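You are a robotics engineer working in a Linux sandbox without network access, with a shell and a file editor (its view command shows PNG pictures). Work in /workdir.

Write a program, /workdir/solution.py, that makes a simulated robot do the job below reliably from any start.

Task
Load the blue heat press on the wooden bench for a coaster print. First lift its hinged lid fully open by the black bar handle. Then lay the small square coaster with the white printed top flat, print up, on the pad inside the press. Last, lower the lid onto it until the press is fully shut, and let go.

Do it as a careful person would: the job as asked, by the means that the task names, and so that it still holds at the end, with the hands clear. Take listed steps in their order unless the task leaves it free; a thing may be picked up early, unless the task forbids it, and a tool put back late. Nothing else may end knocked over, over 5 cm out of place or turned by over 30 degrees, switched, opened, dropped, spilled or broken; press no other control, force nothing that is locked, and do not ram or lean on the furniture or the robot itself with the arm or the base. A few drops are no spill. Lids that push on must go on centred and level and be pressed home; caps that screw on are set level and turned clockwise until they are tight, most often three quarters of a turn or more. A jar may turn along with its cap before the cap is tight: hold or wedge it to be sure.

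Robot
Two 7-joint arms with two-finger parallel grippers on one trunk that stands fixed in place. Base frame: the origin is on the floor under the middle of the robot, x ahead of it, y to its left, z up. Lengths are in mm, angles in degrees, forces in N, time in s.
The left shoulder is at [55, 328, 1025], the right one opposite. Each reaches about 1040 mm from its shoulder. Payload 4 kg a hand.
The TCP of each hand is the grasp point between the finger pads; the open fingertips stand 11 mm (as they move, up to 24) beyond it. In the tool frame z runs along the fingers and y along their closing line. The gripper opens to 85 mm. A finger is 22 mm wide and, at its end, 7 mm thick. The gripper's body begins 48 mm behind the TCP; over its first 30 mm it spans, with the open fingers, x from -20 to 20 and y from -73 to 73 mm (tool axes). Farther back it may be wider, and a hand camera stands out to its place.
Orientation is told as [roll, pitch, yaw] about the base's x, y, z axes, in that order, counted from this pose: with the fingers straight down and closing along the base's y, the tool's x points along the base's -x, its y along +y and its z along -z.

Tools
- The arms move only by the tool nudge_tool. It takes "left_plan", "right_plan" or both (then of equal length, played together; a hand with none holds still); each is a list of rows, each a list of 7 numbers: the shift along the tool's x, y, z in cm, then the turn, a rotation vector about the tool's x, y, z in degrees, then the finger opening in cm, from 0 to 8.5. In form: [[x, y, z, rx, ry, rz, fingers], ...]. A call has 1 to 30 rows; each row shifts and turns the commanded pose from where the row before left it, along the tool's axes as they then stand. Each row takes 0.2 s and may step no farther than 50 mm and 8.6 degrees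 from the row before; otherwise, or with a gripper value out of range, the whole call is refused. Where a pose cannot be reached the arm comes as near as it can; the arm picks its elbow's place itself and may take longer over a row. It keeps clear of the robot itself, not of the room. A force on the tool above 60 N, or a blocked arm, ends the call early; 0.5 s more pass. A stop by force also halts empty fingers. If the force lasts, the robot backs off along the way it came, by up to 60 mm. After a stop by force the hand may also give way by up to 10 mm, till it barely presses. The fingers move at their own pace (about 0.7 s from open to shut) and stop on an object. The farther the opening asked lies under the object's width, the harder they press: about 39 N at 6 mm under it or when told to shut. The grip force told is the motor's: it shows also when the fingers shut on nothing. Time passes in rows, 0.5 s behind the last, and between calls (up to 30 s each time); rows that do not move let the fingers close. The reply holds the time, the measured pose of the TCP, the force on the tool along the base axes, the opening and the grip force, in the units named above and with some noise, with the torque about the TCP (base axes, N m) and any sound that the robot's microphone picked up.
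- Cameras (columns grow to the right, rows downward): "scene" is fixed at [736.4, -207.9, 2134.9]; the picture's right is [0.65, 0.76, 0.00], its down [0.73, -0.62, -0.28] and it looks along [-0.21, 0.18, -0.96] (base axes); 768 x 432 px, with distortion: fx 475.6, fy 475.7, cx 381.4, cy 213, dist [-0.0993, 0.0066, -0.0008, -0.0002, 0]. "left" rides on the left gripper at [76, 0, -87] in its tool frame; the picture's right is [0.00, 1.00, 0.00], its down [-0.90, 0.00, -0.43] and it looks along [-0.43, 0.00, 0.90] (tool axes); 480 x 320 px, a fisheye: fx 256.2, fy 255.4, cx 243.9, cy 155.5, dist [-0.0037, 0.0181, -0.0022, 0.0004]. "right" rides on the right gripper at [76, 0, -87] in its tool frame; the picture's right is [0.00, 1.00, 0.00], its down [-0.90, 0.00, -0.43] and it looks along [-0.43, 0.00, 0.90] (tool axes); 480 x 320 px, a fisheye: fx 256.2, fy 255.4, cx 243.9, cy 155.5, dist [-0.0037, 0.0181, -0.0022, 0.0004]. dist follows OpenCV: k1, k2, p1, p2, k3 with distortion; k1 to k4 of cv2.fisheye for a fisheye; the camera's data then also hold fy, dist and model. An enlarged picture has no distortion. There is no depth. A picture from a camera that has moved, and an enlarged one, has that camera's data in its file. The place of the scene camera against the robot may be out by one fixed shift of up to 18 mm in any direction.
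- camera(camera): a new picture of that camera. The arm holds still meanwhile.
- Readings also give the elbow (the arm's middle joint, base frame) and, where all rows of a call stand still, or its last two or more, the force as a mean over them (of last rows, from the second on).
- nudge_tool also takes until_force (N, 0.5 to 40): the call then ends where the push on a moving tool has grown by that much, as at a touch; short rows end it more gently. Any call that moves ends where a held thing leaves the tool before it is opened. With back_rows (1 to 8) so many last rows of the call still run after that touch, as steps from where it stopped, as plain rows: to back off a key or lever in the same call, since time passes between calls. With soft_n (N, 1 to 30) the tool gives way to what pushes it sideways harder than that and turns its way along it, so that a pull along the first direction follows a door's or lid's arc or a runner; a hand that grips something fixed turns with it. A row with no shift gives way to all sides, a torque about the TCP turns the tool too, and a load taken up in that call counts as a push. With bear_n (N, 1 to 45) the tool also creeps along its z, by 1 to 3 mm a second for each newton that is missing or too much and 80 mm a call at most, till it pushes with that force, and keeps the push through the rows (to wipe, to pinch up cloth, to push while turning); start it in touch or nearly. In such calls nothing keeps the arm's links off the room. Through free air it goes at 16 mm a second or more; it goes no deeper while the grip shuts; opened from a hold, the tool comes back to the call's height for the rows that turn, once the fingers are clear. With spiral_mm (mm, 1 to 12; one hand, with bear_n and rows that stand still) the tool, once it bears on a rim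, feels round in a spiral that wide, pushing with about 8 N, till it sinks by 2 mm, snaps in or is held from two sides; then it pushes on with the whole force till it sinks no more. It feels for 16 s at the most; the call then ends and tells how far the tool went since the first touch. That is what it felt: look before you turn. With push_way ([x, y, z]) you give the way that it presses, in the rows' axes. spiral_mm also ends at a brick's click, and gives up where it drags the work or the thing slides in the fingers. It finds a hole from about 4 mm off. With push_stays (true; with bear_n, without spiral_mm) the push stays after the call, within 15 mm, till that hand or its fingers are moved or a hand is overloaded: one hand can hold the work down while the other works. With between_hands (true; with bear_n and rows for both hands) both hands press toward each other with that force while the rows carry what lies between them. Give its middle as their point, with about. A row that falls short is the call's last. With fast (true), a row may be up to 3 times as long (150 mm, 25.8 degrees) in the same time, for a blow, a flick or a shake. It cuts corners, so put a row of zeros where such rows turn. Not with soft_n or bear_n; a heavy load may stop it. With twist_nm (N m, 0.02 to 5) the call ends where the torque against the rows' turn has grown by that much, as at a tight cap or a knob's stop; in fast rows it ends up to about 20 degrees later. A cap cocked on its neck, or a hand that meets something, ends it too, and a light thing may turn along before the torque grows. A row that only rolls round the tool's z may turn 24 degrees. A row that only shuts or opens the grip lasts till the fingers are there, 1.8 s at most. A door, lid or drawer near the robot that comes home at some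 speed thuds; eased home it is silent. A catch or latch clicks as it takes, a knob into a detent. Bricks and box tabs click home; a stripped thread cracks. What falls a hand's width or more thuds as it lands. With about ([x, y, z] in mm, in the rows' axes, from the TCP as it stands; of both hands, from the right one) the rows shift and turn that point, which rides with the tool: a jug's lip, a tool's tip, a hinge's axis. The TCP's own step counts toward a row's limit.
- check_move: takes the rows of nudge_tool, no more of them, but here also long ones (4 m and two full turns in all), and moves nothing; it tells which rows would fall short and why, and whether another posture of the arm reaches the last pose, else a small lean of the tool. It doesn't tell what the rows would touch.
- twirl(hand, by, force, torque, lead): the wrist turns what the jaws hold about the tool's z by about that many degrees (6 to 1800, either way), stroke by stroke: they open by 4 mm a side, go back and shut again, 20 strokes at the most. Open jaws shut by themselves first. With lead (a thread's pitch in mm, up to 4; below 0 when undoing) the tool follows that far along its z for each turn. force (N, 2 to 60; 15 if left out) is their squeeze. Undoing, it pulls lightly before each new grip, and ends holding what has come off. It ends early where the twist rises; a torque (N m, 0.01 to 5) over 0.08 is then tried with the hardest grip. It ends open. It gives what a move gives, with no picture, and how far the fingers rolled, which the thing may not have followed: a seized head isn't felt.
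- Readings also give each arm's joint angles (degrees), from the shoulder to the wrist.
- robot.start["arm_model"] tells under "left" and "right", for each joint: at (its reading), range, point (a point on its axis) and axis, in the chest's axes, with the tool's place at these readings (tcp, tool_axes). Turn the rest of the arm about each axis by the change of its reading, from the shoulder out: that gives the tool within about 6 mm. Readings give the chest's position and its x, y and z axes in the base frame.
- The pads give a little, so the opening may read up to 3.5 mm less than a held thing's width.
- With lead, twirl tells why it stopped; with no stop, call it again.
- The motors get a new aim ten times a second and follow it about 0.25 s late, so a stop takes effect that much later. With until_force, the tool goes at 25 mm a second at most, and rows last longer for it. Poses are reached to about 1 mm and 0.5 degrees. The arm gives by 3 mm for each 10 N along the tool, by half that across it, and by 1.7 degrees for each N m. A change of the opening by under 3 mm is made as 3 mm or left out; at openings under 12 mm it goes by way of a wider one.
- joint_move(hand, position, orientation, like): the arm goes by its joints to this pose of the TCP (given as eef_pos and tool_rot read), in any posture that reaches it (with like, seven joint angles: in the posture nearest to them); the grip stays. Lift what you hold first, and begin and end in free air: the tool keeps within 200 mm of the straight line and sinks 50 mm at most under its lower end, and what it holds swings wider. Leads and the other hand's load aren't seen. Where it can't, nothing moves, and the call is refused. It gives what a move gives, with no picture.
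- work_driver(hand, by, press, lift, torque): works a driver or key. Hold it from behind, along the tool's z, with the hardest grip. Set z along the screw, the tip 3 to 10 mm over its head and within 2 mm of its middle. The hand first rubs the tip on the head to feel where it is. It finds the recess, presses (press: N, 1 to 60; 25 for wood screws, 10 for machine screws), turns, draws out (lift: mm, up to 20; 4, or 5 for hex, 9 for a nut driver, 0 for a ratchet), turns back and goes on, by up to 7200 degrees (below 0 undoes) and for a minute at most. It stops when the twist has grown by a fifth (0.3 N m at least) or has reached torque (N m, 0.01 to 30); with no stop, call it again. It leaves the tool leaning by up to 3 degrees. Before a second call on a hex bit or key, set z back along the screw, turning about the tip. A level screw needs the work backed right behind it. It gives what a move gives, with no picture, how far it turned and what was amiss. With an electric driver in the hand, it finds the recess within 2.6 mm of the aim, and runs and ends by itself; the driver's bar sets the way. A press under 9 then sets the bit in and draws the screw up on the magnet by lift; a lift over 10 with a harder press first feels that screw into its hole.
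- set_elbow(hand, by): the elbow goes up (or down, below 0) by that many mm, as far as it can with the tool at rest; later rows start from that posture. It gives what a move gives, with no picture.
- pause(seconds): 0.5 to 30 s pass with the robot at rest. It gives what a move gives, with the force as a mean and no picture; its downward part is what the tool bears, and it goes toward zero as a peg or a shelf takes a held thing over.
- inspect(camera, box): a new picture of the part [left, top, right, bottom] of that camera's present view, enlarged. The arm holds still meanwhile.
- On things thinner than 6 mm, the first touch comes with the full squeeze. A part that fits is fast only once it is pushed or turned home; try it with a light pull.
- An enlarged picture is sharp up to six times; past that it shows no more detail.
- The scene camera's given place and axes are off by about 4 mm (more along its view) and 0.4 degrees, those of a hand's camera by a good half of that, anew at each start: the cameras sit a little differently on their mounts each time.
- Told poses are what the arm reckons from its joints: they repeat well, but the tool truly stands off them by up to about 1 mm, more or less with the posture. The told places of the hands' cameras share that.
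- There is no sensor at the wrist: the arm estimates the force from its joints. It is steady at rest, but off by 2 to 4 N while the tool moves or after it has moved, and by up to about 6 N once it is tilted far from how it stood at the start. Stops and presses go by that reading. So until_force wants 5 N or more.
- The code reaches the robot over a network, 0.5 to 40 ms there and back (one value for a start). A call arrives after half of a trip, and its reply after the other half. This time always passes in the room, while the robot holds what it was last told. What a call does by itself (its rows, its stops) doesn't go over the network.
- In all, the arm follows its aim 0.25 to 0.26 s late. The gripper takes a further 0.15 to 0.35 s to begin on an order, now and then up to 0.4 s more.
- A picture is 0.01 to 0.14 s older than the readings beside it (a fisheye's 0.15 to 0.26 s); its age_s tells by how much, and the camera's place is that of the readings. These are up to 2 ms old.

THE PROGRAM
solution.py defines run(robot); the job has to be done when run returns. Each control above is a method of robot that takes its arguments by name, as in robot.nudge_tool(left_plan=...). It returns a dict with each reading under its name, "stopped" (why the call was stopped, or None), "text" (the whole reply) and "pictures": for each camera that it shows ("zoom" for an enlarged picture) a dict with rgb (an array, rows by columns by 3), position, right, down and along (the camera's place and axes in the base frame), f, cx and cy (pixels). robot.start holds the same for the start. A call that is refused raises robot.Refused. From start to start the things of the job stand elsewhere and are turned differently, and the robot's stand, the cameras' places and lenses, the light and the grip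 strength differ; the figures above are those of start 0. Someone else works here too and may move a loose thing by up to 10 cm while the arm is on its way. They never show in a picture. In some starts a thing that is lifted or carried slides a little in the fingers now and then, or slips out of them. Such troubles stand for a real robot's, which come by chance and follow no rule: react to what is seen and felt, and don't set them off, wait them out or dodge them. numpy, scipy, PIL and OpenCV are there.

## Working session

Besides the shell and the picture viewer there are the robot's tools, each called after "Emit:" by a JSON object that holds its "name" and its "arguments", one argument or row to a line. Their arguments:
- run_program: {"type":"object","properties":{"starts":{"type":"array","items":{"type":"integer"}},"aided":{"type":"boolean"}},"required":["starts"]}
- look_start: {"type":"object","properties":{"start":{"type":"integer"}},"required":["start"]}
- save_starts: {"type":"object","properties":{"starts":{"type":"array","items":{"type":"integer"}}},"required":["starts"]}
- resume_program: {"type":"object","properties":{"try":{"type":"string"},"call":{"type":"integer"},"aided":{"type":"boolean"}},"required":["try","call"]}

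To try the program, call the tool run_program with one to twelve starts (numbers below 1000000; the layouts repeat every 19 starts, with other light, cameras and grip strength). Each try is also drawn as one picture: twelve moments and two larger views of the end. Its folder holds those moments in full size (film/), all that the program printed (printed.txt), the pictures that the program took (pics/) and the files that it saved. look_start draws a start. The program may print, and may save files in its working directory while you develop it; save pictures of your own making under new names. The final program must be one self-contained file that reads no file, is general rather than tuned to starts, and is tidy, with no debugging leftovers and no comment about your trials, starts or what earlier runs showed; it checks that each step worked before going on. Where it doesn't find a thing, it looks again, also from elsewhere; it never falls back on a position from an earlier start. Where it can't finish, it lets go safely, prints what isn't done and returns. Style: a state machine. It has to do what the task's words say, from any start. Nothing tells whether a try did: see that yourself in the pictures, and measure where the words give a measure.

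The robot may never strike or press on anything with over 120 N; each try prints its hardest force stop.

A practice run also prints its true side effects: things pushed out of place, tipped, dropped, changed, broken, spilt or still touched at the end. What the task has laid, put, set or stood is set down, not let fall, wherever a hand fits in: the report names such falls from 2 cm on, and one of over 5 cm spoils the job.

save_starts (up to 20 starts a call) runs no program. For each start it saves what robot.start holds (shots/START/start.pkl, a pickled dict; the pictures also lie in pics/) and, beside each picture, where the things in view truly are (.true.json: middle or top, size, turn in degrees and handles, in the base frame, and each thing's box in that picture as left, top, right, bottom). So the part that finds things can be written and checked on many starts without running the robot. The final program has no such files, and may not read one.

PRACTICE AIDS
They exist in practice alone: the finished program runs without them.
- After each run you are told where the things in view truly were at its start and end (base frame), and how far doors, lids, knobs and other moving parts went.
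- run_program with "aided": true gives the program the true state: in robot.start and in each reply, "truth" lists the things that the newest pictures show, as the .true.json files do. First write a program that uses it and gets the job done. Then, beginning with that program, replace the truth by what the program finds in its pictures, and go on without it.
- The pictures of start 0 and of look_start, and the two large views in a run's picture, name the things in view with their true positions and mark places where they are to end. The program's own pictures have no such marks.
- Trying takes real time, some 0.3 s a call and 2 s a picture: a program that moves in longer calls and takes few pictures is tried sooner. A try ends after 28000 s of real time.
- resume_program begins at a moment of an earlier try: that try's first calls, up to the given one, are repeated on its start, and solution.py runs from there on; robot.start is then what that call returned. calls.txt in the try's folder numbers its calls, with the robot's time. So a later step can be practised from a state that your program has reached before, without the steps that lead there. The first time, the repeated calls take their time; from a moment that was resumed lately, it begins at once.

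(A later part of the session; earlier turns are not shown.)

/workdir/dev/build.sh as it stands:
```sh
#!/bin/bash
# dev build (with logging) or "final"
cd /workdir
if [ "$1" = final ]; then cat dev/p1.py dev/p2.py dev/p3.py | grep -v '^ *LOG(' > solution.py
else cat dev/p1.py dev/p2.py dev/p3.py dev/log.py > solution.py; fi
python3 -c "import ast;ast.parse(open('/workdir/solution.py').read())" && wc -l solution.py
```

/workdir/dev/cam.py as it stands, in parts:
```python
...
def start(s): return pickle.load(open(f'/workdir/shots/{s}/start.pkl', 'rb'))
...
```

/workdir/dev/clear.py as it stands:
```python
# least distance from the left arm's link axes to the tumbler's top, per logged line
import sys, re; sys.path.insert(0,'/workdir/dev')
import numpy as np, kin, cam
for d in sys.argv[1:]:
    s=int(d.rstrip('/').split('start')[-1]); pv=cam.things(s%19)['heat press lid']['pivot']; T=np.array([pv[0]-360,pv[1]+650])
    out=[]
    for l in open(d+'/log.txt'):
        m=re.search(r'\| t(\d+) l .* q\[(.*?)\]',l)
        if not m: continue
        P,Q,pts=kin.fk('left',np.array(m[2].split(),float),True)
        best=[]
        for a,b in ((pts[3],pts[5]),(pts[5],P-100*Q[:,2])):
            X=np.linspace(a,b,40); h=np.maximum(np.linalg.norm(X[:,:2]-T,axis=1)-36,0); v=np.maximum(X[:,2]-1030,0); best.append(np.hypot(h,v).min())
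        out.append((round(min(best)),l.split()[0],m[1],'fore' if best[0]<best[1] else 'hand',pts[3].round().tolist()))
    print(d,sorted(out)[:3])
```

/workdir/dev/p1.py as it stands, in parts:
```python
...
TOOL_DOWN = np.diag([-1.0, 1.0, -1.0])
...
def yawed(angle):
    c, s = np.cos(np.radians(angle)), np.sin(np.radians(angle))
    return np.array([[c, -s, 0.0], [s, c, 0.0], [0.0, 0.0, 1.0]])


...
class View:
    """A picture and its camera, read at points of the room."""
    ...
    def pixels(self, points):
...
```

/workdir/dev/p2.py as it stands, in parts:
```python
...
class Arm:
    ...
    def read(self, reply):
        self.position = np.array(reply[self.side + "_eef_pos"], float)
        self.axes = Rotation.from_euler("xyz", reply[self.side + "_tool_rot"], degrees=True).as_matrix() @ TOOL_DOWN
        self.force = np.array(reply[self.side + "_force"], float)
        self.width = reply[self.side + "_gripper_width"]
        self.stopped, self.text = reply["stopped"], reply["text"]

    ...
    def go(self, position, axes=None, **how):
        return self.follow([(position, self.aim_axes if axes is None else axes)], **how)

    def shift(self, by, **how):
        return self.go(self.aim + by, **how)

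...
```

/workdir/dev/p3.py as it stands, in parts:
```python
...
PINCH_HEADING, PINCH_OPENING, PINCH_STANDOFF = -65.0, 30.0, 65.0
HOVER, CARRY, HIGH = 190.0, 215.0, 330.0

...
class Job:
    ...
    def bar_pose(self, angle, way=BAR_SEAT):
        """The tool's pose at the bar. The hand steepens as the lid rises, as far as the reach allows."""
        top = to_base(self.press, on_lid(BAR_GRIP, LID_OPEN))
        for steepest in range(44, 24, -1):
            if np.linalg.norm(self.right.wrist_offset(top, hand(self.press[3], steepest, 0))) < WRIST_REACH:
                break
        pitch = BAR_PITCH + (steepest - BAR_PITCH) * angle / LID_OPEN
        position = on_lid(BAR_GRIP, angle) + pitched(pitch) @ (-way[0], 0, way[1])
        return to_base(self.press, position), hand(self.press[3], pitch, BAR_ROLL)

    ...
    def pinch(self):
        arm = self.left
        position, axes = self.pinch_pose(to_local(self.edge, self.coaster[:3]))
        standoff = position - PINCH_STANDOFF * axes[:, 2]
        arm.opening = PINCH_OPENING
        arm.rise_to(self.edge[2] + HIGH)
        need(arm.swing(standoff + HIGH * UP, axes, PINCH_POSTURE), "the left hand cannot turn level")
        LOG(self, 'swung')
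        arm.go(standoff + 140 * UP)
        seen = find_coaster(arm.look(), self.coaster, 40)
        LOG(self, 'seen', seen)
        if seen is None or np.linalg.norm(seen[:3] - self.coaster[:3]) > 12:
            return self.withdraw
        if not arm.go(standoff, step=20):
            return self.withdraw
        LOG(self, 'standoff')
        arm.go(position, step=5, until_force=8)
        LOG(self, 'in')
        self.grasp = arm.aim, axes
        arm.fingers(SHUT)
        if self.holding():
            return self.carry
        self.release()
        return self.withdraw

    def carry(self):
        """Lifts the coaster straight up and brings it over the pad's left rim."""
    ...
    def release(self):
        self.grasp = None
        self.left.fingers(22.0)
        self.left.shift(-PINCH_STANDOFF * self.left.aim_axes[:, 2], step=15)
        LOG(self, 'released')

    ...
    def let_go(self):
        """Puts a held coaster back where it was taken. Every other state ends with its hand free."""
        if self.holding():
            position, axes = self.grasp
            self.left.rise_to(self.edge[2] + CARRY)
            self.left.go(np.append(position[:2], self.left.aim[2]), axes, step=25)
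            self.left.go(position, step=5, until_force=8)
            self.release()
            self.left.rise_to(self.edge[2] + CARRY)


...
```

```bash
cd /workdir; python3 dev/clear.py runs/016_start0 runs/016_start4; cut -c1-170 runs/016_start0/log.txt; grep -E 'entered|caged|opened|^lid|^stop|near|elbow|released' runs/016_start4/log.txt | cut -c1-120
```

```text
runs/016_start0 [(65, 'released', '111', 'fore', [442.0, 369.0, 1196.0]), (65, 'withdraw', '111', 'fore', [442.0, 369.0, 1196.0]), (102, 'coaster', '70', 'hand', [285.0, 363.0, 1379.0])]
runs/016_start4 [(75, 'released', '116', 'fore', [410.0, 366.0, 1255.0]), (75, 'withdraw', '116', 'fore', [410.0, 366.0, 1255.0]), (100, 'inspect', '79', 'hand', [143.0, 382.0, 1434.0])]
get_ready | t0 r p[374 -335 1129] F[0 0 0] w85.2 q[-110 -22 -76 90 -22 95 -148] 
locate_press | t30 r p[374 -336 1279] F[0 1 3] w85.2 q[-10 -14 -4 80 -3 89 4] 
measure_hinge | t31 r p[515 -202 1309] F[1 3 0] w85.2 q[0 3 -27 65 17 80 -25] 
open_lid | t34 r p[532 -237 1166] F[0 5 0] w82.4 q[-9 -9 -27 119 43 18 -15] 
lid 0.1 | t35 r p[531 -238 1168] F[1 3 0] w82.4 q[-7 -10 -25 119 41 18 -12] 
entered | t39 r p[594 -237 1118] F[1 3 1] w82.4 q[-14 4 -34 118 85 18 -53] 
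caged | t40 r p[598 -238 1114] F[3 3 3] w63.2 q[-14 5 -34 118 88 18 -56] 
near | t47 r p[790 -237 1347] F[-4 3 -3] w63.6 q[-5 31 -41 40 43 61 17] 
     ! t51 stopped in row 17 (right hand): the force on the tool changed by as much as was asked; the commanded pose now lies on the row's line, as far along as the tool 
stop False | t51 r p[820 -237 1356] F[0 2 0] w63.6 q[1 38 -40 24 44 68 24] stopped in row 17 (right hand): the force on the tool changed by as mu
opened | t52 r p[817 -237 1361] F[2 3 1] w82.4 q[1 38 -40 24 44 69 24] 
lid 60.33 | t54 r p[756 -237 1414] F[2 3 0] w82.4 q[1 31 -40 24 42 75 24] 
check_pad | t56 r p[501 -236 1402] F[1 3 2] w82.4 q[-28 -15 -33 77 -2 58 32] 
pad [750.6 -196.3 897.1 0.1] | t58 r p[481 -177 1247] F[0 -1 0] w85.2 q[-48 -6 -69 82 8 68 -23] 
on pad None | t58 r p[481 -177 1247] F[0 -1 0] w85.2 q[-48 -6 -69 82 8 68 -23] 
survey | t58 r p[481 -177 1247] F[0 -1 0] w85.2 q[-48 -6 -69 82 8 68 -23] 
edge [458.0 233.3 897.1 -0.1] coaster [544.4 315.1 902.1 71.0] | t61 l p[495 235 1188] F[1 1 -2] w85.2 q[-3 1 -21 85 8 70 -19] 
inspect | t61 l p[495 235 1188] F[1 1 -2] w85.2 q[-3 1 -21 85 8 70 -19] 
coaster [542.8 315.5 902.1 71.2] | t64 l p[544 315 1092] F[-2 0 0] w0.0 q[-8 25 -16 67 6 89 -7] 
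slide | t64 l p[544 315 1092] F[-2 0 0] w0.0 q[-8 25 -16 67 6 89 -7] 
yaw 0 [35.0 128.0 38.0 60.0 94.9] | t64 l p[544 315 1092] F[-2 0 0] w0.0 q[-8 25 -16 67 6 89 -7] 
     ! t69 stopped in row 10 (left hand): the force on the tool changed by as much as was asked; the commanded pose now lies on the row's line, as far along as the tool g
touch 904.6 | t70 l p[558 315 928] F[-1 0 5] w0.0 q[-7 33 -14 86 8 63 -9] 
coaster [545.7 313.7 902.1 69.0] | t70 l p[558 315 928] F[-1 0 5] w0.0 q[-7 33 -14 86 8 63 -9] 
leg [-76.5 -0.4 -0.0] offset [12.7 1.0 0.0] | t70 l p[558 315 928] F[-1 0 5] w0.0 q[-7 33 -14 86 8 63 -9] 
coaster [471.0 313.1 904.6 69.5] | t72 l p[483 314 928] F[2 -1 2] w0.0 q[-9 24 -15 101 7 56 -8] 
inspect | t74 l p[481 314 938] F[1 0 -1] w0.0 q[-9 23 -15 100 6 58 -8] 
coaster [465.5 314.5 904.6 70.3] | t76 l p[471 314 1094] F[0 0 -1] w0.0 q[-9 14 -15 82 4 84 -6] 
edge [456.6 314.6 899.6 -0.1] | t76 l p[471 314 1094] F[0 0 -1] w0.0 q[-9 14 -15 82 4 84 -6] 
pinch | t76 l p[471 314 1094] F[0 0 -1] w0.0 q[-9 14 -15 82 4 84 -6] 
swung | t85 l p[402 411 1232] F[0 1 -2] w30.0 q[-85 27 -36 102 -62 104 -146] 
seen [463.5 311.8 904.6 70.0] | t86 l p[402 411 1042] F[0 1 -1] w30.0 q[-80 49 -30 112 -50 87 -122] 
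standoff | t88 l p[403 411 902] F[0 0 0] w30.0 q[-77 68 -25 108 -44 78 -110] 
in | t92 l p[429 351 902] F[-1 1 -1] w30.0 q[-72 69 -28 115 -51 69 -106] 
carry | t93 l p[429 351 902] F[-1 1 -1] w4.8 q[-72 69 -28 115 -51 69 -106] 
leg | t94 l p[430 352 922] F[0 1 -2] w4.8 q[-73 66 -29 116 -52 70 -107] 
leg | t96 l p[429 352 1116] F[0 2 -3] w4.8 q[-79 38 -38 116 -60 84 -128] 
leg | t100 l p[686 9 1115] F[-1 1 -2] w4.8 q[-15 62 -39 62 -62 69 -157] 
     ! t102 left hand out of reach, approached as far as the arm can: row 1
elbow | t102 l p[685 9 1115] F[-1 2 -2] w4.8 q[-1 56 -4 62 -88 87 -152] 
leg | t104 l p[686 10 1022] F[-1 0 -1] w4.8 q[-1 64 -5 64 -87 86 -143] 
lay | t104 l p[686 10 1022] F[-1 0 -1] w4.8 q[-1 64 -5 64 -87 86 -143] 
pad [751.2 -196.0 899.6 0.0] | t105 r p[481 -176 1248] F[0 0 -1] w85.2 q[-48 -6 -69 81 8 68 -24] 
in hand [702.6 -37.7 1024.1 44.8] | t105 r p[481 -176 1248] F[0 0 -1] w85.2 q[-48 -6 -69 81 8 68 -24] 
down 23.2 | t108 l p[686 -7 994] F[-1 0 0] w4.8 q[1 66 -4 64 -88 86 -140] 
released | t111 l p[686 59 994] F[-1 0 -1] w22.0 q[-5 66 -3 64 -85 91 -140] 
withdraw | t111 l p[686 59 994] F[-1 0 -1] w22.0 q[-5 66 -3 64 -85 91 -140] 
back | t117 l p[373 336 1230] F[-1 -1 -1] w22.0 q[-72 31 -39 97 -55 111 -147] 
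check_pad | t127 l p[373 336 1280] F[0 2 -1] w22.0 q[-9 -14 -4 80 -3 89 4] 
pad [751.0 -195.6 899.6 0.1] | t128 r p[481 -176 1248] F[-1 1 0] w85.2 q[-48 -6 -69 81 8 68 -24] 
on pad [702.3 -54.1 996.6 45.4] | t128 r p[481 -176 1248] F[-1 1 0] w85.2 q[-48 -6 -69 81 8 68 -24] 
centre | t128 r p[481 -176 1248] F[-1 1 0] w85.2 q[-48 -6 -69 81 8 68 -24] 
     ! t135 stopped in row 11 (right hand): the force on the tool changed by as much as was asked; the commanded pose now lies on the row's line, as far along as the tool
touch 996.7 | t136 r p[689 -68 1023] F[0 1 4] w0.0 q[3 42 -52 76 65 60 -67] 
coaster [703.9 -55.1 996.6 44.3] | t136 r p[689 -68 1023] F[0 1 4] w0.0 q[3 42 -52 76 65 60 -67] 
coaster [708.0 -187.1 996.6 38.2] | t140 r p[688 -205 1022] F[-1 5 7] w0.0 q[-18 37 -57 88 62 50 -58] 
coaster [704.2 -197.8 996.6 38.0] | t141 r p[684 -215 1023] F[0 1 7] w0.0 q[-20 36 -57 89 62 49 -57] 
check_pad | t144 r p[619 -218 1120] F[0 0 0] w0.0 q[-29 25 -68 87 49 58 -48] 
pad [749.5 -195.9 899.6 0.2] | t146 r p[481 -177 1245] F[2 2 1] w85.2 q[-63 9 -106 82 32 74 -43] 
on pad [697.2 -197.1 996.6 39.2] | t146 r p[481 -177 1245] F[2 2 1] w85.2 q[-63 9 -106 82 32 74 -43] 
shut_lid | t146 r p[481 -177 1245] F[2 2 1] w85.2 q[-63 9 -106 82 32 74 -43] 
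lid 60.75 | t150 r p[747 -238 1416] F[1 3 0] w82.4 q[-6 35 -76 29 74 80 16] 
entered | t154 r p[813 -237 1364] F[0 3 1] w82.4 q[-4 41 -73 26 75 73 17] 
caged | t155 r p[816 -237 1359] F[-2 4 0] w63.6 q[-4 42 -73 27 74 73 16] 
near | t161 r p[603 -238 1133] F[2 1 0] w63.2 q[-51 18 -84 114 89 37 -50] 
     ! t165 heard: click / stopped in row 15 (right hand): the force on the tool changed by as much as was asked; the commanded pose now lies on the row's line, as far al
stop True | t165 r p[600 -236 1113] F[3 4 3] w63.6 q[-47 19 -81 118 97 38 -58] stopped in row 15 (right hand): the force on the tool changed by as mu
opened | t166 r p[594 -238 1117] F[1 3 1] w82.4 q[-51 18 -83 118 94 36 -55] 
lid 0.38 | t168 r p[531 -238 1167] F[1 3 0] w82.4 q[-79 20 -120 118 80 45 -43] 
lid 0.32 | t34 r p[429 -287 1173] F[-1 0 -2] w82.0 q[2 -28 -9 128 16 23 16] 
entered | t38 r p[492 -287 1124] F[0 -1 -1] w82.0 q[-13 -15 -19 131 22 6 11] 
caged | t40 r p[495 -287 1118] F[-4 -2 -2] w63.6 q[-15 -14 -21 131 23 5 10] 
near | t46 r p[688 -288 1355] F[-7 0 -3] w64.0 q[5 18 -2 46 5 71 34] 
stop False | t49 r p[712 -288 1364] F[-6 0 -4] w64.0 q[4 24 -2 32 5 78 36] stopped in row 15 (right hand): the force on 
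opened | t51 r p[710 -288 1370] F[0 -2 -1] w82.0 q[5 24 -2 32 5 78 35] 
lid 60.44 | t52 r p[658 -288 1432] F[0 -2 -2] w82.0 q[6 25 -1 15 6 94 36] 
elbow | t108 l p[588 -41 1116] F[-2 1 -5] w5.2 q[-1 46 -12 87 -89 78 -138] 
released | t116 l p[582 7 995] F[-2 0 -4] w22.0 q[-5 57 -10 90 -86 83 -123] 
lid 60.49 | t154 r p[662 -285 1431] F[0 -1 -1] w84.8 q[3 28 -28 9 29 98 34] 
entered | t157 r p[714 -286 1368] F[0 -2 -2] w84.8 q[-4 27 -29 30 25 81 29] 
caged | t159 r p[713 -283 1363] F[-10 -1 -4] w64.3 q[-5 27 -30 31 25 80 30] 
near | t166 r p[503 -287 1139] F[-4 -3 -3] w63.2 q[-22 -15 -26 127 -7 10 40] 
stop True | t170 r p[499 -286 1115] F[1 -1 0] w62.8 q[-25 -14 -29 132 -6 2 39] stopped in row 18 (right hand): the force
opened | t172 r p[493 -287 1118] F[-1 -2 -1] w82.0 q[-21 -15 -25 132 -6 3 39] 
lid 0.34 | t174 r p[430 -287 1168] F[0 -2 -1] w82.0 q[-11 -29 -14 130 -8 20 41] 
```

```bash
cd /workdir; python3 - <<'E'
p=open('dev/p3.py').read()
def rep(a,b):
    global p
    assert p.count(a)==1,(p.count(a),a)
    p=p.replace(a,b)
rep('range(44, 24, -1)','range(40, 24, -1)')
rep('''            self.left.go(position, step=5, until_force=8)
            self.release()''','''            self.left.go(position, step=5, until_force=8)
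            self.release(-PINCH_STANDOFF * axes[:, 2])''')
rep('''            return self.carry
        self.release()''','''            return self.carry
        self.release(standoff - position)''')
rep('''        self.release()
        return self.withdraw

    def release(self):''','''        self.release(yawed(self.pad[3]) @ OFF_PAD)
        return self.withdraw

    def release(self, retreat):''')
rep('''self.left.shift(-PINCH_STANDOFF * self.left.aim_axes[:, 2], step=15)''','''self.left.shift(retreat, step=15)''')
rep('''HOVER, CARRY, HIGH =''','''OFF_PAD = (35.0, 55.0, 0.0)
HOVER, CARRY, HIGH =''')
open('dev/p3.py','w').write(p)
E
dev/build.sh; cat > dev/summ.py <<'E'
# short summary of runs: lid angles, touches, reach warnings, clearances
import sys,re,os
for d in sys.argv[1:]:
    L=open(d+'/log.txt').read().split('\n')
    lid=[l.split()[1] for l in L if l.startswith('lid ')]
    warn=[l.strip()[:60] for l in L if l.startswith('     !') and 'force on the tool changed' not in l and 'row 1' not in l[-6:]]
    F=max(max(abs(int(v)) for v in re.search(r'F\[(.*?)\]',l)[1].split()) for l in L if ' F[' in l)
    print(d.split('/')[-1],'lid',lid,'maxF',F,'yaw',[l.split('|')[0][4:].strip() for l in L if l.startswith('yaw')],'lead',[l.split()[1] for l in L if l.startswith('down')],'legs',sum(l.startswith('leg [') for l in L),warn)
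E
```

```text
936 solution.py
```

Emit:
{"name": "run_program", "arguments": {
  "starts": [1,2,3,5,6,7,8,9,10]
}}

```text
start 1: the program ran to its end; ended at 173 s after 86 calls; force stops 0; side effects: none; picture: runs/017_start1/film.png
truly, at the start (base frame, mm): heat press lid middle [662.0, -200.0, 1024.0], turned to -0.0 degrees (shut 0.0, open 60.0); wood coaster middle [634.0, 240.0, 902.0], turned -172.0 degrees; steel tumbler middle [510.0, 450.0, 965.0], turned 0.0 degrees; heat press power switch middle [453.0, -80.0, 948.0], turned to -20.0 degrees (shut -20.0, open 20.0); heat press middle [700.0, -200.0, 975.0], turned -90.0 degrees; tumbler press power switch middle [713.0, 495.0, 959.0], turned to -20.0 degrees (shut -20.0, open 20.0)
truly, at the end (base frame, mm): heat press lid middle [662.0, -200.0, 1025.0], turned to 0.1 degrees (shut 0.0, open 60.0); wood coaster middle [647.0, -202.0, 994.0], turned 164.0 degrees; heat press pad top [650.0, -200.0, 992.0], turned -90.0 degrees; heat press power switch middle [453.0, -80.0, 948.0], turned to -20.0 degrees (shut -20.0, open 20.0); steel tumbler middle [510.0, 450.0, 965.0], turned 0.0 degrees; heat press middle [700.0, -200.0, 975.0], turned -90.0 degrees
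truly, parts that move: heat press lid turns from 0 (shut) to 60 (open) degrees: -0 at the start, -0 to 60 on the way, 0.1 at the end; heat press power switch turns from -20 (shut) to 20 (open) degrees: -20 at the start, -20 to -20 on the way, -20 at the end; tumbler press power switch turns from -20 (shut) to 20 (open) degrees: -20 at the start, -20 to -20 on the way, -20 at the end; resin cabinet top drawer slides from 0 (shut) to 380 (open) mm: 0 at the start, 0 to 0 on the way, 0 at the end
Done: the coaster lies on the pad and the press is shut.
get_ready locate_press measure_hinge open_lid check_pad survey inspect slide inspect pinch carry lay withdraw check_pad centre check_pad shut_lid

start 2: the program ran to its end; ended at 95 s after 50 calls; force stops 0; side effects: none; picture: runs/017_start2/film.png
truly, at the start (base frame, mm): heat press lid middle [662.0, -250.0, 1024.0], turned to -0.0 degrees (shut 0.0, open 60.0); wood coaster middle [637.0, 282.0, 902.0], turned 22.0 degrees; steel tumbler middle [510.0, 400.0, 965.0], turned 0.0 degrees; heat press power switch middle [453.0, -130.0, 948.0], turned to -20.0 degrees (shut -20.0, open 20.0); heat press middle [700.0, -250.0, 975.0], turned -90.0 degrees; tumbler press power switch middle [713.0, 445.0, 959.0], turned to -20.0 degrees (shut -20.0, open 20.0); steel tumbler middle [510.0, 700.0, 965.0], turned 0.0 degrees
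truly, at the end (base frame, mm): heat press lid middle [744.0, -250.0, 1218.0], turned to 60.0 degrees (shut 0.0, open 60.0); wood coaster middle [637.0, 282.0, 902.0], turned 22.0 degrees; heat press pad top [650.0, -250.0, 992.0], turned -90.0 degrees; tumbler press power switch middle [713.0, 445.0, 959.0], turned to -20.0 degrees (shut -20.0, open 20.0); steel tumbler middle [510.0, 400.0, 965.0], turned 0.0 degrees; tumbler press middle [790.0, 532.0, 975.0], turned -90.0 degrees; heat press power switch middle [453.0, -130.0, 948.0], turned to -20.0 degrees (shut -20.0, open 20.0); tumbler press cord middle [987.0, 367.0, 946.0]; tumbler press clamp middle [741.0, 648.0, 993.0], turned to 100.0 degrees (shut 0.0, open 100.0); tumbler press plug middle [1035.0, 340.0, 1100.0], turned -90.0 degrees; heat press middle [700.0, -250.0, 975.0], turned -90.0 degrees
truly, parts that move: heat press lid turns from 0 (shut) to 60 (open) degrees: -0 at the start, -0 to 60 on the way, 60 at the end; heat press power switch turns from -20 (shut) to 20 (open) degrees: -20 at the start, -20 to -20 on the way, -20 at the end; tumbler press power switch turns from -20 (shut) to 20 (open) degrees: -20 at the start, -20 to -20 on the way, -20 at the end; tumbler press clamp turns from 0 (shut) to 100 (open) degrees: 100 at the start, 100 to 100 on the way, 100 at the end
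Not done: lay the coaster on the pad, shut the lid (the step 'survey' keeps failing).
get_ready locate_press measure_hinge open_lid check_pad survey inspect survey inspect survey inspect survey inspect survey inspect survey inspect

start 3: the program ran to its end; ended at 277 s after 141 calls; force stops 0; side effects: none; picture: runs/017_start3/film.png
truly, at the start (base frame, mm): heat press lid middle [662.0, -250.0, 1024.0], turned to -0.0 degrees (shut 0.0, open 60.0); wood coaster middle [595.0, 55.0, 902.0], turned -95.0 degrees; steel tumbler middle [510.0, 400.0, 965.0], turned 0.0 degrees; heat press power switch middle [453.0, -130.0, 948.0], turned to -20.0 degrees (shut -20.0, open 20.0); heat press middle [700.0, -250.0, 975.0], turned -90.0 degrees; tumbler press power switch middle [713.0, 445.0, 959.0], turned to -20.0 degrees (shut -20.0, open 20.0); steel tumbler middle [510.0, 700.0, 965.0], turned 0.0 degrees
truly, at the end (base frame, mm): heat press lid middle [744.0, -250.0, 1218.0], turned to 60.0 degrees (shut 0.0, open 60.0); wood coaster middle [467.0, 224.0, 902.0], turned -99.0 degrees; heat press pad top [650.0, -250.0, 992.0], turned -90.0 degrees; heat press power switch middle [453.0, -130.0, 948.0], turned to -20.0 degrees (shut -20.0, open 20.0); steel tumbler middle [510.0, 400.0, 965.0], turned 0.0 degrees; heat press middle [700.0, -250.0, 975.0], turned -90.0 degrees
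truly, parts that move: heat press lid turns from 0 (shut) to 60 (open) degrees: -0 at the start, -0 to 60 on the way, 60 at the end; heat press power switch turns from -20 (shut) to 20 (open) degrees: -20 at the start, -20 to -20 on the way, -20 at the end; tumbler press power switch turns from -20 (shut) to 20 (open) degrees: -20 at the start, -20 to -20 on the way, -20 at the end; resin cabinet top drawer slides from 0 (shut) to 380 (open) mm: 0 at the start, 0 to 0 on the way, 0 at the end
Not done: lay the coaster on the pad, shut the lid (the step 'check_pad' keeps failing).
get_ready locate_press measure_hinge open_lid check_pad survey inspect slide inspect slide inspect slide inspect pinch withdraw check_pad survey inspect pinch withdraw check_pad survey inspect pinch withdraw check_pad survey inspect pinch withdraw check_pad survey inspect pinch withdraw check_pad survey inspect pinch withdraw

start 5: the program ran to its end; ended at 200 s after 106 calls; force stops 0; side effects: none; picture: runs/017_start5/film.png
truly, at the start (base frame, mm): heat press lid middle [612.0, -200.0, 1024.0], turned to -0.0 degrees (shut 0.0, open 60.0); wood coaster middle [452.0, 250.0, 902.0], turned -65.0 degrees; steel tumbler middle [460.0, 450.0, 965.0], turned 0.0 degrees; heat press power switch middle [403.0, -80.0, 948.0], turned to -20.0 degrees (shut -20.0, open 20.0); heat press middle [650.0, -200.0, 975.0], turned -90.0 degrees; tumbler press power switch middle [663.0, 495.0, 959.0], turned to -20.0 degrees (shut -20.0, open 20.0)
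truly, at the end (base frame, mm): heat press lid middle [612.0, -200.0, 1025.0], turned to 0.1 degrees (shut 0.0, open 60.0); wood coaster middle [600.0, -198.0, 994.0], turned -104.0 degrees; heat press pad top [600.0, -200.0, 992.0], turned -90.0 degrees; steel tumbler middle [460.0, 450.0, 965.0], turned 0.0 degrees; heat press power switch middle [403.0, -80.0, 948.0], turned to -20.0 degrees (shut -20.0, open 20.0); heat press middle [650.0, -200.0, 975.0], turned -90.0 degrees
truly, parts that move: heat press lid turns from 0 (shut) to 60 (open) degrees: -0 at the start, -0 to 60 on the way, 0.1 at the end; heat press power switch turns from -20 (shut) to 20 (open) degrees: -20 at the start, -20 to -20 on the way, -20 at the end; tumbler press power switch turns from -20 (shut) to 20 (open) degrees: -20 at the start, -20 to -20 on the way, -20 at the end; resin cabinet top drawer slides from 0 (shut) to 380 (open) mm: 0 at the start, 0 to 0 on the way, 0 at the end
Done: the coaster lies on the pad and the press is shut.
get_ready locate_press measure_hinge open_lid check_pad survey inspect slide inspect pinch withdraw check_pad survey inspect pinch carry lay withdraw check_pad centre check_pad centre check_pad shut_lid

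start 6: the program ran to its end; ended at 183 s after 93 calls; force stops 0; side effects: none; picture: runs/017_start6/film.png
truly, at the start (base frame, mm): heat press lid middle [712.0, -200.0, 1024.0], turned to -0.0 degrees (shut 0.0, open 60.0); wood coaster middle [507.0, 88.0, 902.0], turned 155.0 degrees; steel tumbler middle [560.0, 450.0, 965.0], turned 0.0 degrees; heat press power switch middle [503.0, -80.0, 948.0], turned to -20.0 degrees (shut -20.0, open 20.0); heat press middle [750.0, -200.0, 975.0], turned -90.0 degrees
truly, at the end (base frame, mm): heat press lid middle [712.0, -200.0, 1025.0], turned to 0.1 degrees (shut 0.0, open 60.0); wood coaster middle [692.0, -199.0, 994.0], turned 139.0 degrees; heat press pad top [700.0, -200.0, 992.0], turned -90.0 degrees; heat press power switch middle [503.0, -80.0, 948.0], turned to -20.0 degrees (shut -20.0, open 20.0); steel tumbler middle [560.0, 450.0, 965.0], turned 0.0 degrees; heat press middle [750.0, -200.0, 975.0], turned -90.0 degrees
truly, parts that move: heat press lid turns from 0 (shut) to 60 (open) degrees: -0 at the start, -0 to 60 on the way, 0.1 at the end; heat press power switch turns from -20 (shut) to 20 (open) degrees: -20 at the start, -20 to -20 on the way, -20 at the end; tumbler press power switch turns from -20 (shut) to 20 (open) degrees: -20 at the start, -20 to -20 on the way, -20 at the end
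Done: the coaster lies on the pad and the press is shut.
get_ready locate_press measure_hinge open_lid check_pad survey inspect slide inspect pinch carry lay withdraw check_pad centre check_pad shut_lid shut_lid

start 7: the program ran to its end; ended at 307 s after 183 calls; force stops 0; side effects: none; picture: runs/017_start7/film.png
truly, at the start (base frame, mm): heat press lid middle [662.0, -200.0, 1024.0], turned to -0.0 degrees (shut 0.0, open 60.0); wood coaster middle [598.0, 71.0, 902.0], turned -61.0 degrees; steel tumbler middle [510.0, 450.0, 965.0], turned 0.0 degrees; heat press power switch middle [453.0, -80.0, 948.0], turned to -20.0 degrees (shut -20.0, open 20.0); heat press middle [700.0, -200.0, 975.0], turned -90.0 degrees; tumbler press power switch middle [713.0, 495.0, 959.0], turned to -20.0 degrees (shut -20.0, open 20.0)
truly, at the end (base frame, mm): heat press lid middle [662.0, -200.0, 1025.0], turned to 0.1 degrees (shut 0.0, open 60.0); wood coaster middle [645.0, -198.0, 994.0], turned -85.0 degrees; heat press pad top [650.0, -200.0, 992.0], turned -90.0 degrees; heat press power switch middle [453.0, -80.0, 948.0], turned to -20.0 degrees (shut -20.0, open 20.0); steel tumbler middle [510.0, 450.0, 965.0], turned 0.0 degrees; heat press middle [700.0, -200.0, 975.0], turned -90.0 degrees
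truly, parts that move: heat press lid turns from 0 (shut) to 60 (open) degrees: -0 at the start, -0 to 60 on the way, 0.1 at the end; heat press power switch turns from -20 (shut) to 20 (open) degrees: -20 at the start, -20 to -20 on the way, -20 at the end; tumbler press power switch turns from -20 (shut) to 20 (open) degrees: -20 at the start, -20 to -20 on the way, -20 at the end; resin cabinet top drawer slides from 0 (shut) to 380 (open) mm: 0 at the start, 0 to 0 on the way, 0 at the end
Done: the coaster lies on the pad and the press is shut.
get_ready locate_press measure_hinge open_lid check_pad survey inspect slide inspect slide inspect pinch withdraw check_pad survey inspect pinch withdraw check_pad survey inspect slide inspect slide inspect slide inspect slide inspect pinch carry lay withdraw check_pad centre check_pad centre check_pad shut_lid

start 8: the program ran to its end; ended at 199 s after 114 calls; force stops 0; side effects: none; picture: runs/017_start8/film.png
truly, at the start (base frame, mm): heat press lid middle [662.0, -200.0, 1024.0], turned to -0.0 degrees (shut 0.0, open 60.0); wood coaster middle [574.0, 291.0, 902.0], turned -20.0 degrees; steel tumbler middle [510.0, 450.0, 965.0], turned 0.0 degrees; heat press power switch middle [453.0, -80.0, 948.0], turned to -20.0 degrees (shut -20.0, open 20.0); heat press middle [700.0, -200.0, 975.0], turned -90.0 degrees; tumbler press power switch middle [713.0, 495.0, 959.0], turned to -20.0 degrees (shut -20.0, open 20.0)
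truly, at the end (base frame, mm): heat press lid middle [662.0, -200.0, 1025.0], turned to 0.1 degrees (shut 0.0, open 60.0); wood coaster middle [649.0, -201.0, 994.0], turned -35.0 degrees; heat press pad top [650.0, -200.0, 992.0], turned -90.0 degrees; heat press power switch middle [453.0, -80.0, 948.0], turned to -20.0 degrees (shut -20.0, open 20.0); steel tumbler middle [510.0, 450.0, 965.0], turned 0.0 degrees; heat press middle [700.0, -200.0, 975.0], turned -90.0 degrees
truly, parts that move: heat press lid turns from 0 (shut) to 60 (open) degrees: -0 at the start, -0 to 60 on the way, 0.1 at the end; heat press power switch turns from -20 (shut) to 20 (open) degrees: -20 at the start, -20 to -20 on the way, -20 at the end; tumbler press power switch turns from -20 (shut) to 20 (open) degrees: -20 at the start, -20 to -20 on the way, -20 at the end; tumbler press clamp turns from 0 (shut) to 100 (open) degrees: 100 at the start, 100 to 100 on the way, 100 at the end; resin cabinet top drawer slides from 0 (shut) to 380 (open) mm: 0 at the start, 0 to 0 on the way, 0 at the end
Done: the coaster lies on the pad and the press is shut.
get_ready locate_press measure_hinge open_lid check_pad survey inspect slide inspect slide inspect slide inspect pinch carry lay withdraw check_pad centre check_pad shut_lid

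start 9: the program ran to its end; ended at 178 s after 95 calls; force stops 0; side effects: none; picture: runs/017_start9/film.png
truly, at the start (base frame, mm): heat press lid middle [662.0, -200.0, 1024.0], turned to -0.0 degrees (shut 0.0, open 60.0); wood coaster middle [465.0, 94.0, 902.0], turned 15.0 degrees; steel tumbler middle [510.0, 450.0, 965.0], turned 0.0 degrees; heat press power switch middle [453.0, -80.0, 948.0], turned to -20.0 degrees (shut -20.0, open 20.0); heat press middle [700.0, -200.0, 975.0], turned -90.0 degrees; tumbler press power switch middle [713.0, 495.0, 959.0], turned to -20.0 degrees (shut -20.0, open 20.0)
truly, at the end (base frame, mm): heat press lid middle [662.0, -200.0, 1025.0], turned to 0.1 degrees (shut 0.0, open 60.0); wood coaster middle [650.0, -196.0, 994.0], turned -12.0 degrees; heat press pad top [650.0, -200.0, 992.0], turned -90.0 degrees; heat press power switch middle [453.0, -80.0, 948.0], turned to -20.0 degrees (shut -20.0, open 20.0); steel tumbler middle [510.0, 450.0, 965.0], turned 0.0 degrees; heat press middle [700.0, -200.0, 975.0], turned -90.0 degrees
truly, parts that move: heat press lid turns from 0 (shut) to 60 (open) degrees: -0 at the start, -0 to 60 on the way, 0.1 at the end; heat press power switch turns from -20 (shut) to 20 (open) degrees: -20 at the start, -20 to -20 on the way, -20 at the end; tumbler press power switch turns from -20 (shut) to 20 (open) degrees: -20 at the start, -20 to -20 on the way, -20 at the end; resin cabinet top drawer slides from 0 (shut) to 380 (open) mm: 0 at the start, 0 to 0 on the way, 0 at the end
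Done: the coaster lies on the pad and the press is shut.
get_ready locate_press measure_hinge open_lid check_pad survey inspect slide inspect slide inspect pinch carry lay withdraw check_pad centre check_pad shut_lid

start 10: the program ran to its end; ended at 180 s after 95 calls; force stops 0; side effects: none; picture: runs/017_start10/film.png
truly, at the start (base frame, mm): heat press lid middle [712.0, -200.0, 1024.0], turned to -0.0 degrees (shut 0.0, open 60.0); wood coaster middle [684.0, 334.0, 902.0], turned 154.0 degrees; steel tumbler middle [560.0, 450.0, 965.0], turned 0.0 degrees; heat press power switch middle [503.0, -80.0, 948.0], turned to -20.0 degrees (shut -20.0, open 20.0); heat press middle [750.0, -200.0, 975.0], turned -90.0 degrees
truly, at the end (base frame, mm): heat press lid middle [712.0, -200.0, 1025.0], turned to 0.1 degrees (shut 0.0, open 60.0); wood coaster middle [699.0, -199.0, 994.0], turned 147.0 degrees; heat press pad top [700.0, -200.0, 992.0], turned -90.0 degrees; heat press power switch middle [503.0, -80.0, 948.0], turned to -20.0 degrees (shut -20.0, open 20.0); steel tumbler middle [560.0, 450.0, 965.0], turned 0.0 degrees; heat press middle [750.0, -200.0, 975.0], turned -90.0 degrees
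truly, parts that move: heat press lid turns from 0 (shut) to 60 (open) degrees: -0 at the start, -0 to 60 on the way, 0.1 at the end; heat press power switch turns from -20 (shut) to 20 (open) degrees: -20 at the start, -20 to -20 on the way, -20 at the end; tumbler press power switch turns from -20 (shut) to 20 (open) degrees: -20 at the start, -20 to -20 on the way, -20 at the end; tumbler press clamp turns from 0 (shut) to 100 (open) degrees: 100 at the start, 100 to 100 on the way, 100 at the end; resin cabinet top drawer slides from 0 (shut) to 380 (open) mm: 0 at the start, 0 to 0 on the way, 0 at the end
Done: the coaster lies on the pad and the press is shut.
get_ready locate_press measure_hinge open_lid check_pad survey inspect slide inspect pinch carry lay withdraw check_pad centre check_pad shut_lid
```

```bash
cd /workdir; python3 dev/summ.py runs/017_*; for s in 2 3; do echo == $s; sed -n '/^survey/,$p' runs/017_start$s/log.txt | grep -v '^     !.*force on' | cut -c1-140 | head -$((s==2?8:48)); done
```

```text
017_start1 lid ['0.0', '60.24', '60.59', '0.18'] maxF 12 yaw ['-30 [69.0 133.0 88.0 90.0 42.0]'] lead ['26.6'] legs 2 []
017_start10 lid ['-0.06', '59.96', '60.09', '-0.15'] maxF 7 yaw ['0 [58.9 150.8 73.0 88.0 73.0]'] lead ['26.2'] legs 6 []
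017_start2 lid ['0.09', '60.19'] maxF 9 yaw [] lead [] legs 0 []
017_start3 lid ['0.16', '60.44'] maxF 8 yaw ['0 [64.0 73.0 128.0 95.0 52.0]', '0 [80.8 152.9 84.9 97.8 102.0]', '0 [80.8 148.9 84.9 97.8 102.0]'] lead [] legs 3 []
017_start5 lid ['0.22', '60.51', '60.99', '0.39'] maxF 7 yaw ['0 [94.0 189.0 99.0 121.0 127.0]'] lead ['24.3'] legs 2 []
017_start6 lid ['0.15', '60.1', '60.9', '6.02', '5.89', '0.08'] maxF 31 yaw ['0 [47.9 48.9 138.9 70.9 82.0]'] lead ['25.7'] legs 1 []
017_start7 lid ['0.04', '60.25', '60.31', '0.17'] maxF 8 yaw ['-15 [29.0 38.0 113.0 60.0 53.0]', '0 [129.8 145.9 130.8 151.0 123.8]', '0 [127.9 188.0 128.0 150.0 147.0]', '0 [126.0 193.0 128.0 150.0 147.0]', '0 [119.8 210.8 120.8 142.8 147.0]', '0 [120.7 210.8 120.8 142.8 147.0]'] lead ['29.9'] legs 7 []
017_start8 lid ['0.07', '60.01', '60.53', '0.04'] maxF 8 yaw ['0 [69.8 133.0 88.0 100.8 52.0]', '45 [59.0 64.0 115.0 70.0 42.9]', '45 [59.0 63.0 111.0 70.0 40.9]'] lead ['35.1'] legs 6 []
017_start9 lid ['0.1', '60.05', '60.53', '0.12'] maxF 10 yaw ['0 [56.0 58.0 148.0 80.0 97.0]', '0 [89.0 93.0 168.0 115.0 92.0]'] lead ['29.6'] legs 2 []
== 2
survey | t59 r p[434 -227 1244] F[-1 0 1] w85.1 q[-17 -14 -29 91 1 67 -15] 
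edge [403.5 181.9 896.4 0.1] coaster [641.8 289.2 901.4 21.9] | t61 l p[446 181 1186] F[0 -1 2] w85.1 q[-1 -2 -30 88 11 72 -30] 
inspect | t61 l p[446 181 1186] F[0 -1 2] w85.1 q[-1 -2 -30 88 11 72 -30] 
coaster None | t63 l p[642 289 1091] F[1 -1 3] w0.0 q[-5 37 -21 48 13 91 -11] 
survey | t63 l p[642 289 1091] F[1 -1 3] w0.0 q[-5 37 -21 48 13 91 -11] 
edge [402.2 181.9 896.4 -0.1] coaster [641.4 288.0 901.4 21.3] | t67 l p[446 181 1186] F[0 0 3] w85.1 q[1 -2 -28 88 12 72 -30] 
inspect | t67 l p[446 181 1186] F[0 0 3] w85.1 q[1 -2 -28 88 12 72 -30] 
coaster None | t70 l p[642 288 1091] F[-1 -1 1] w0.0 q[-5 37 -21 48 13 92 -11] 
== 3
survey | t60 r p[430 -224 1250] F[-1 1 1] w85.1 q[-15 -14 -29 90 2 68 -16] 
edge [409.0 184.8 900.8 0.1] coaster [602.5 57.9 905.8 85.5] | t63 l p[446 186 1191] F[0 -2 0] w85.1 q[-3 -2 -30 87 11 72 -29] 
inspect | t63 l p[446 186 1191] F[0 -2 0] w85.1 q[-3 -2 -30 87 11 72 -29] 
coaster [604.4 58.9 905.8 84.7] | t65 l p[604 59 1095] F[1 -1 0] w0.0 q[15 38 -30 48 20 88 -36] 
slide | t65 l p[604 59 1095] F[1 -1 0] w0.0 q[15 38 -30 48 20 88 -36] 
yaw 0 [64.0 73.0 128.0 95.0 52.0] | t65 l p[604 59 1095] F[1 -1 0] w0.0 q[15 38 -30 48 20 88 -36] 
touch 904.6 | t73 l p[618 61 930] F[1 -1 5] w0.0 q[12 44 -28 69 23 62 -41] 
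coaster [603.7 56.9 905.8 84.1] | t73 l p[618 61 930] F[1 -1 5] w0.0 q[12 44 -28 69 23 62 -41] 
leg [-104.9 107.2 -0.0] offset [18.0 2.6 0.0] | t73 l p[618 61 930] F[1 -1 5] w0.0 q[12 44 -28 69 23 62 -41] 
coaster [500.6 161.9 904.6 84.2] | t77 l p[515 167 930] F[4 -3 6] w0.0 q[-3 27 -31 99 18 48 -36] 
leg [-80.7 82.9 -0.0] offset [18.6 2.9 0.0] | t77 l p[515 167 930] F[4 -3 6] w0.0 q[-3 27 -31 99 18 48 -36] 
coaster None | t80 l p[436 249 930] F[4 -4 7] w0.0 q[-20 16 -36 117 11 41 -23] 
inspect | t81 l p[433 252 939] F[2 -2 -1] w0.0 q[-20 15 -36 116 10 43 -21] 
coaster [413.1 250.8 904.6 81.8] | t84 l p[420 246 1094] F[2 -2 -1] w0.0 q[-18 11 -38 88 7 83 -20] 
edge [407.9 250.8 899.6 0.1] | t84 l p[420 246 1094] F[2 -2 -1] w0.0 q[-18 11 -38 88 7 83 -20] 
slide | t84 l p[420 246 1094] F[2 -2 -1] w0.0 q[-18 11 -38 88 7 83 -20] 
yaw 0 [80.8 152.9 84.9 97.8 102.0] | t84 l p[420 246 1094] F[2 -2 -1] w0.0 q[-18 11 -38 88 7 83 -20] 
touch 904.9 | t90 l p[430 251 929] F[0 -2 6] w0.0 q[-15 22 -36 108 15 55 -28] 
coaster [418.1 246.7 904.6 80.7] | t90 l p[430 251 929] F[0 -2 6] w0.0 q[-15 22 -36 108 15 55 -28] 
inspect | t91 l p[430 250 938] F[1 -2 -2] w0.0 q[-16 21 -36 108 15 56 -27] 
coaster [414.8 249.8 904.9 81.2] | t93 l p[418 247 1094] F[2 -2 -1] w0.0 q[-18 10 -38 88 6 83 -20] 
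edge [409.8 249.8 899.9 -0.0] | t93 l p[418 247 1094] F[2 -2 -1] w0.0 q[-18 10 -38 88 6 83 -20] 
slide | t93 l p[418 247 1094] F[2 -2 -1] w0.0 q[-18 10 -38 88 6 83 -20] 
yaw 0 [80.8 148.9 84.9 97.8 102.0] | t93 l p[418 247 1094] F[2 -2 -1] w0.0 q[-18 10 -38 88 6 83 -20] 
touch 904.8 | t100 l p[431 250 929] F[0 0 5] w0.0 q[-14 22 -35 108 15 55 -27] 
coaster [418.6 250.0 904.9 80.9] | t100 l p[431 250 929] F[0 0 5] w0.0 q[-14 22 -35 108 15 55 -27] 
leg [2.2 -0.3 -0.0] offset [12.4 -0.4 -0.0] | t100 l p[431 250 929] F[0 0 5] w0.0 q[-14 22 -35 108 15 55 -27] 
coaster [419.3 246.4 904.8 80.5] | t100 l p[432 249 929] F[-1 0 7] w0.0 q[-14 22 -35 108 15 55 -27] 
inspect | t102 l p[433 249 937] F[2 -1 -1] w0.0 q[-15 21 -35 107 14 56 -27] 
coaster [417.2 250.5 904.8 81.7] | t104 l p[418 247 1095] F[2 -1 0] w0.0 q[-17 10 -36 88 6 83 -19] 
edge [410.1 250.5 899.8 0.1] | t104 l p[418 247 1095] F[2 -1 0] w0.0 q[-17 10 -36 88 6 83 -19] 
pinch | t104 l p[418 247 1095] F[2 -1 0] w0.0 q[-17 10 -36 88 6 83 -19] 
swung | t112 l p[356 347 1233] F[0 -2 -1] w30.0 q[-100 20 -50 115 -61 102 -142] 
seen [404.2 245.4 904.8 80.3] | t114 l p[355 347 1042] F[1 -1 -1] w30.0 q[-89 48 -39 126 -48 76 -117] 
withdraw | t114 l p[355 347 1042] F[1 -1 -1] w30.0 q[-89 48 -39 126 -48 76 -117] 
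back | t116 l p[374 336 1230] F[1 -2 0] w30.0 q[-96 21 -50 115 -63 98 -142] 
check_pad | t126 l p[374 336 1280] F[1 -2 -1] w30.0 q[-9 -14 -4 80 -3 89 4] 
pad [701.5 -246.0 899.8 -0.2] | t127 r p[429 -224 1250] F[-4 0 1] w85.1 q[-15 -15 -28 90 2 68 -16] 
on pad None | t127 r p[429 -224 1250] F[-4 0 1] w85.1 q[-15 -15 -28 90 2 68 -16] 
survey | t127 r p[429 -224 1250] F[-4 0 1] w85.1 q[-15 -15 -28 90 2 68 -16] 
edge [409.0 185.0 899.8 0.1] coaster [417.5 251.5 904.8 81.7] | t130 l p[448 186 1190] F[2 -3 -1] w85.1 q[-2 -2 -30 87 11 73 -29] 
inspect | t130 l p[448 186 1190] F[2 -3 -1] w85.1 q[-2 -2 -30 87 11 73 -29] 
coaster [418.1 249.5 904.8 81.4] | t132 l p[418 251 1094] F[2 -1 -1] w0.0 q[-7 9 -23 89 4 83 -16] 
edge [410.8 249.5 899.8 -0.0] | t132 l p[418 251 1094] F[2 -1 -1] w0.0 q[-7 9 -23 89 4 83 -16] 
pinch | t132 l p[418 251 1094] F[2 -1 -1] w0.0 q[-7 9 -23 89 4 83 -16] 
swung | t141 l p[357 346 1232] F[1 -2 -2] w30.0 q[-99 21 -50 115 -61 102 -142] 
seen [403.7 245.8 904.8 80.6] | t143 l p[356 346 1042] F[1 -2 0] w30.0 q[-89 48 -39 126 -48 76 -117] 
withdraw | t143 l p[356 346 1042] F[1 -2 0] w30.0 q[-89 48 -39 126 -48 76 -117] 
```

```bash
cd /workdir; cat dev/cam.py | head -30; ls shots | head -30 | tr '\n' ' '; cat > /tmp/f.py <<'E'
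import sys; sys.path.insert(0,'/workdir/dev')
import numpy as np, cam, cv2
exec(open('dev/p1.py').read()); exec(open('dev/p2.py').read())
ims=[]
for s in range(12):
    S=cam.start(s)
    for side in ('left',):
        A=Rotation.from_euler("xyz", S[side+"_tool_rot"], degrees=True).as_matrix() @ TOOL_DOWN; P=np.array(S[side+'_eef_pos'])
        V=View(S['pictures'][side]); L=V.lens
        print(s,side,((V.eye-P)@A).round(1),(V.axes@A)[2].round(3),L['f'],L['cx'],L['cy'],S[side+'_gripper_width'])
        im=cv2.resize(L['rgb'][...,::-1],None,fx=2,fy=2,interpolation=cv2.INTER_CUBIC)
        for sg in (1,-1):
            pts=np.array([(11,42.6*sg,-26),(11,42.6*sg,11),(11,49.6*sg,11),(-11,49.6*sg,11),(-11,42.6*sg,11),(-11,42.6*sg,-26)])
            cv2.polylines(im,[((V.pixels(pts@A.T+P)+.5)*2-.5).round().astype(np.int32)],False,(0,255,0),1)
        ims.append(np.hstack([im[340:560,230:400],im[340:560,570:740]]))
cv2.imwrite('/tmp/m.png',np.vstack([np.hstack(ims[i:i+4]) for i in range(0,12,4)]))
E
python3 /tmp/f.py
```

```text
import numpy as np, cv2, json, pickle, glob
from PIL import Image
def load(path):
    d = json.load(open(path.replace('.png', '.json')))
    d = {k: (np.array(v) if isinstance(v, list) else v) for k, v in d.items()}
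    d['rgb'] = np.array(Image.open(path).convert('RGB')); return d
def project(pic, P):
    P = np.asarray(P, float); d = P - pic['position']
    x, y, z = d @ pic['right'], d @ pic['down'], d @ pic['along']
    model = pic.get('model')
    if model == 'fisheye':
        r = np.hypot(x, y) + 1e-9; t = np.arctan2(r, z); k = pic['dist']
        s = t * (1 + k[0] * t**2 + k[1] * t**4 + k[2] * t**6 + k[3] * t**8) / r
        u, v = x * s, y * s
    else:
        z = np.maximum(z, 1e-6); u, v = x / z, y / z
        if model:
            k1, k2, p1, p2, k3 = pic['dist']; r2 = np.minimum(u * u + v * v, 2.0); s = 1 + k1 * r2 + k2 * r2**2 + k3 * r2**3
            u, v = u * s + 2 * p1 * u * v + p2 * (r2 + 2 * u * u), v * s + p1 * (r2 + 2 * v * v) + 2 * p2 * u * v
    return np.stack([pic['cx'] + pic['f'] * u, pic['cy'] + pic.get('fy', pic['f']) * v], -1)
def ortho(pic, z, x0, x1, y0, y1, res=1.):
    xs = np.arange(x1, x0, -res); ys = np.arange(y1, y0, -res)
    X, Y = np.meshgrid(xs, ys, indexing='ij')
    uv = project(pic, np.stack([X, Y, X * 0 + z], -1)).astype(np.float32)
    return cv2.remap(pic['rgb'], uv[..., 0], uv[..., 1], cv2.INTER_LINEAR)
def ray(pic, uv):
    from scipy.optimize import least_squares
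    f = lambda a: project(pic, pic['position'] + 100 * (pic['along'] + a[0] * pic['right'] + a[1] * pic['down'])) - uv
    a = least_squares(f, [0, 0]).x; d = pic['along'] + a[0] * pic['right'] + a[1] * pic['down']; return d / np.linalg.norm(d)
def tri(obs):
0 1 10 11 12 13 14 15 16 17 18 2 3 4 5 6 7 8 9 0 left [ 75.4  -0.1 -86.5] [-0.431 -0.002  0.902] 256.2 243.9 155.5 85.2
1 left [ 76.   -0.6 -86.2] [-0.43   0.001  0.903] 256.2 243.9 155.5 85.2
2 left [ 75.2  -0.3 -86.1] [-0.43  -0.001  0.903] 256.2 243.9 155.5 85.1
3 left [ 76.5   0.1 -86.3] [-0.43  -0.     0.903] 256.2 243.9 155.5 85.1
4 left [ 75.4  -0.2 -86.3] [-0.43  -0.     0.903] 256.2 243.9 155.5 85.2
5 left [ 75.4   0.1 -86.4] [-0.429 -0.     0.903] 256.2 243.9 155.5 85.2
6 left [ 76.   -0.1 -86.2] [-0.43  -0.001  0.903] 256.2 243.9 155.5 85.2
7 left [ 75.9   0.4 -86.7] [-0.43  -0.001  0.903] 256.2 243.9 155.5 85.1
8 left [ 75.8   0.2 -86.4] [-0.431  0.001  0.902] 256.2 243.9 155.5 85.1
9 left [ 75.9  -0.3 -86.2] [-0.429  0.001  0.903] 256.2 243.9 155.5 85.3
10 left [ 75.5  -0.7 -86.3] [-0.431  0.001  0.903] 256.2 243.9 155.5 85.1
11 left [ 75.1   0.6 -86.3] [-0.43   0.001  0.903] 256.2 243.9 155.5 85.2
```

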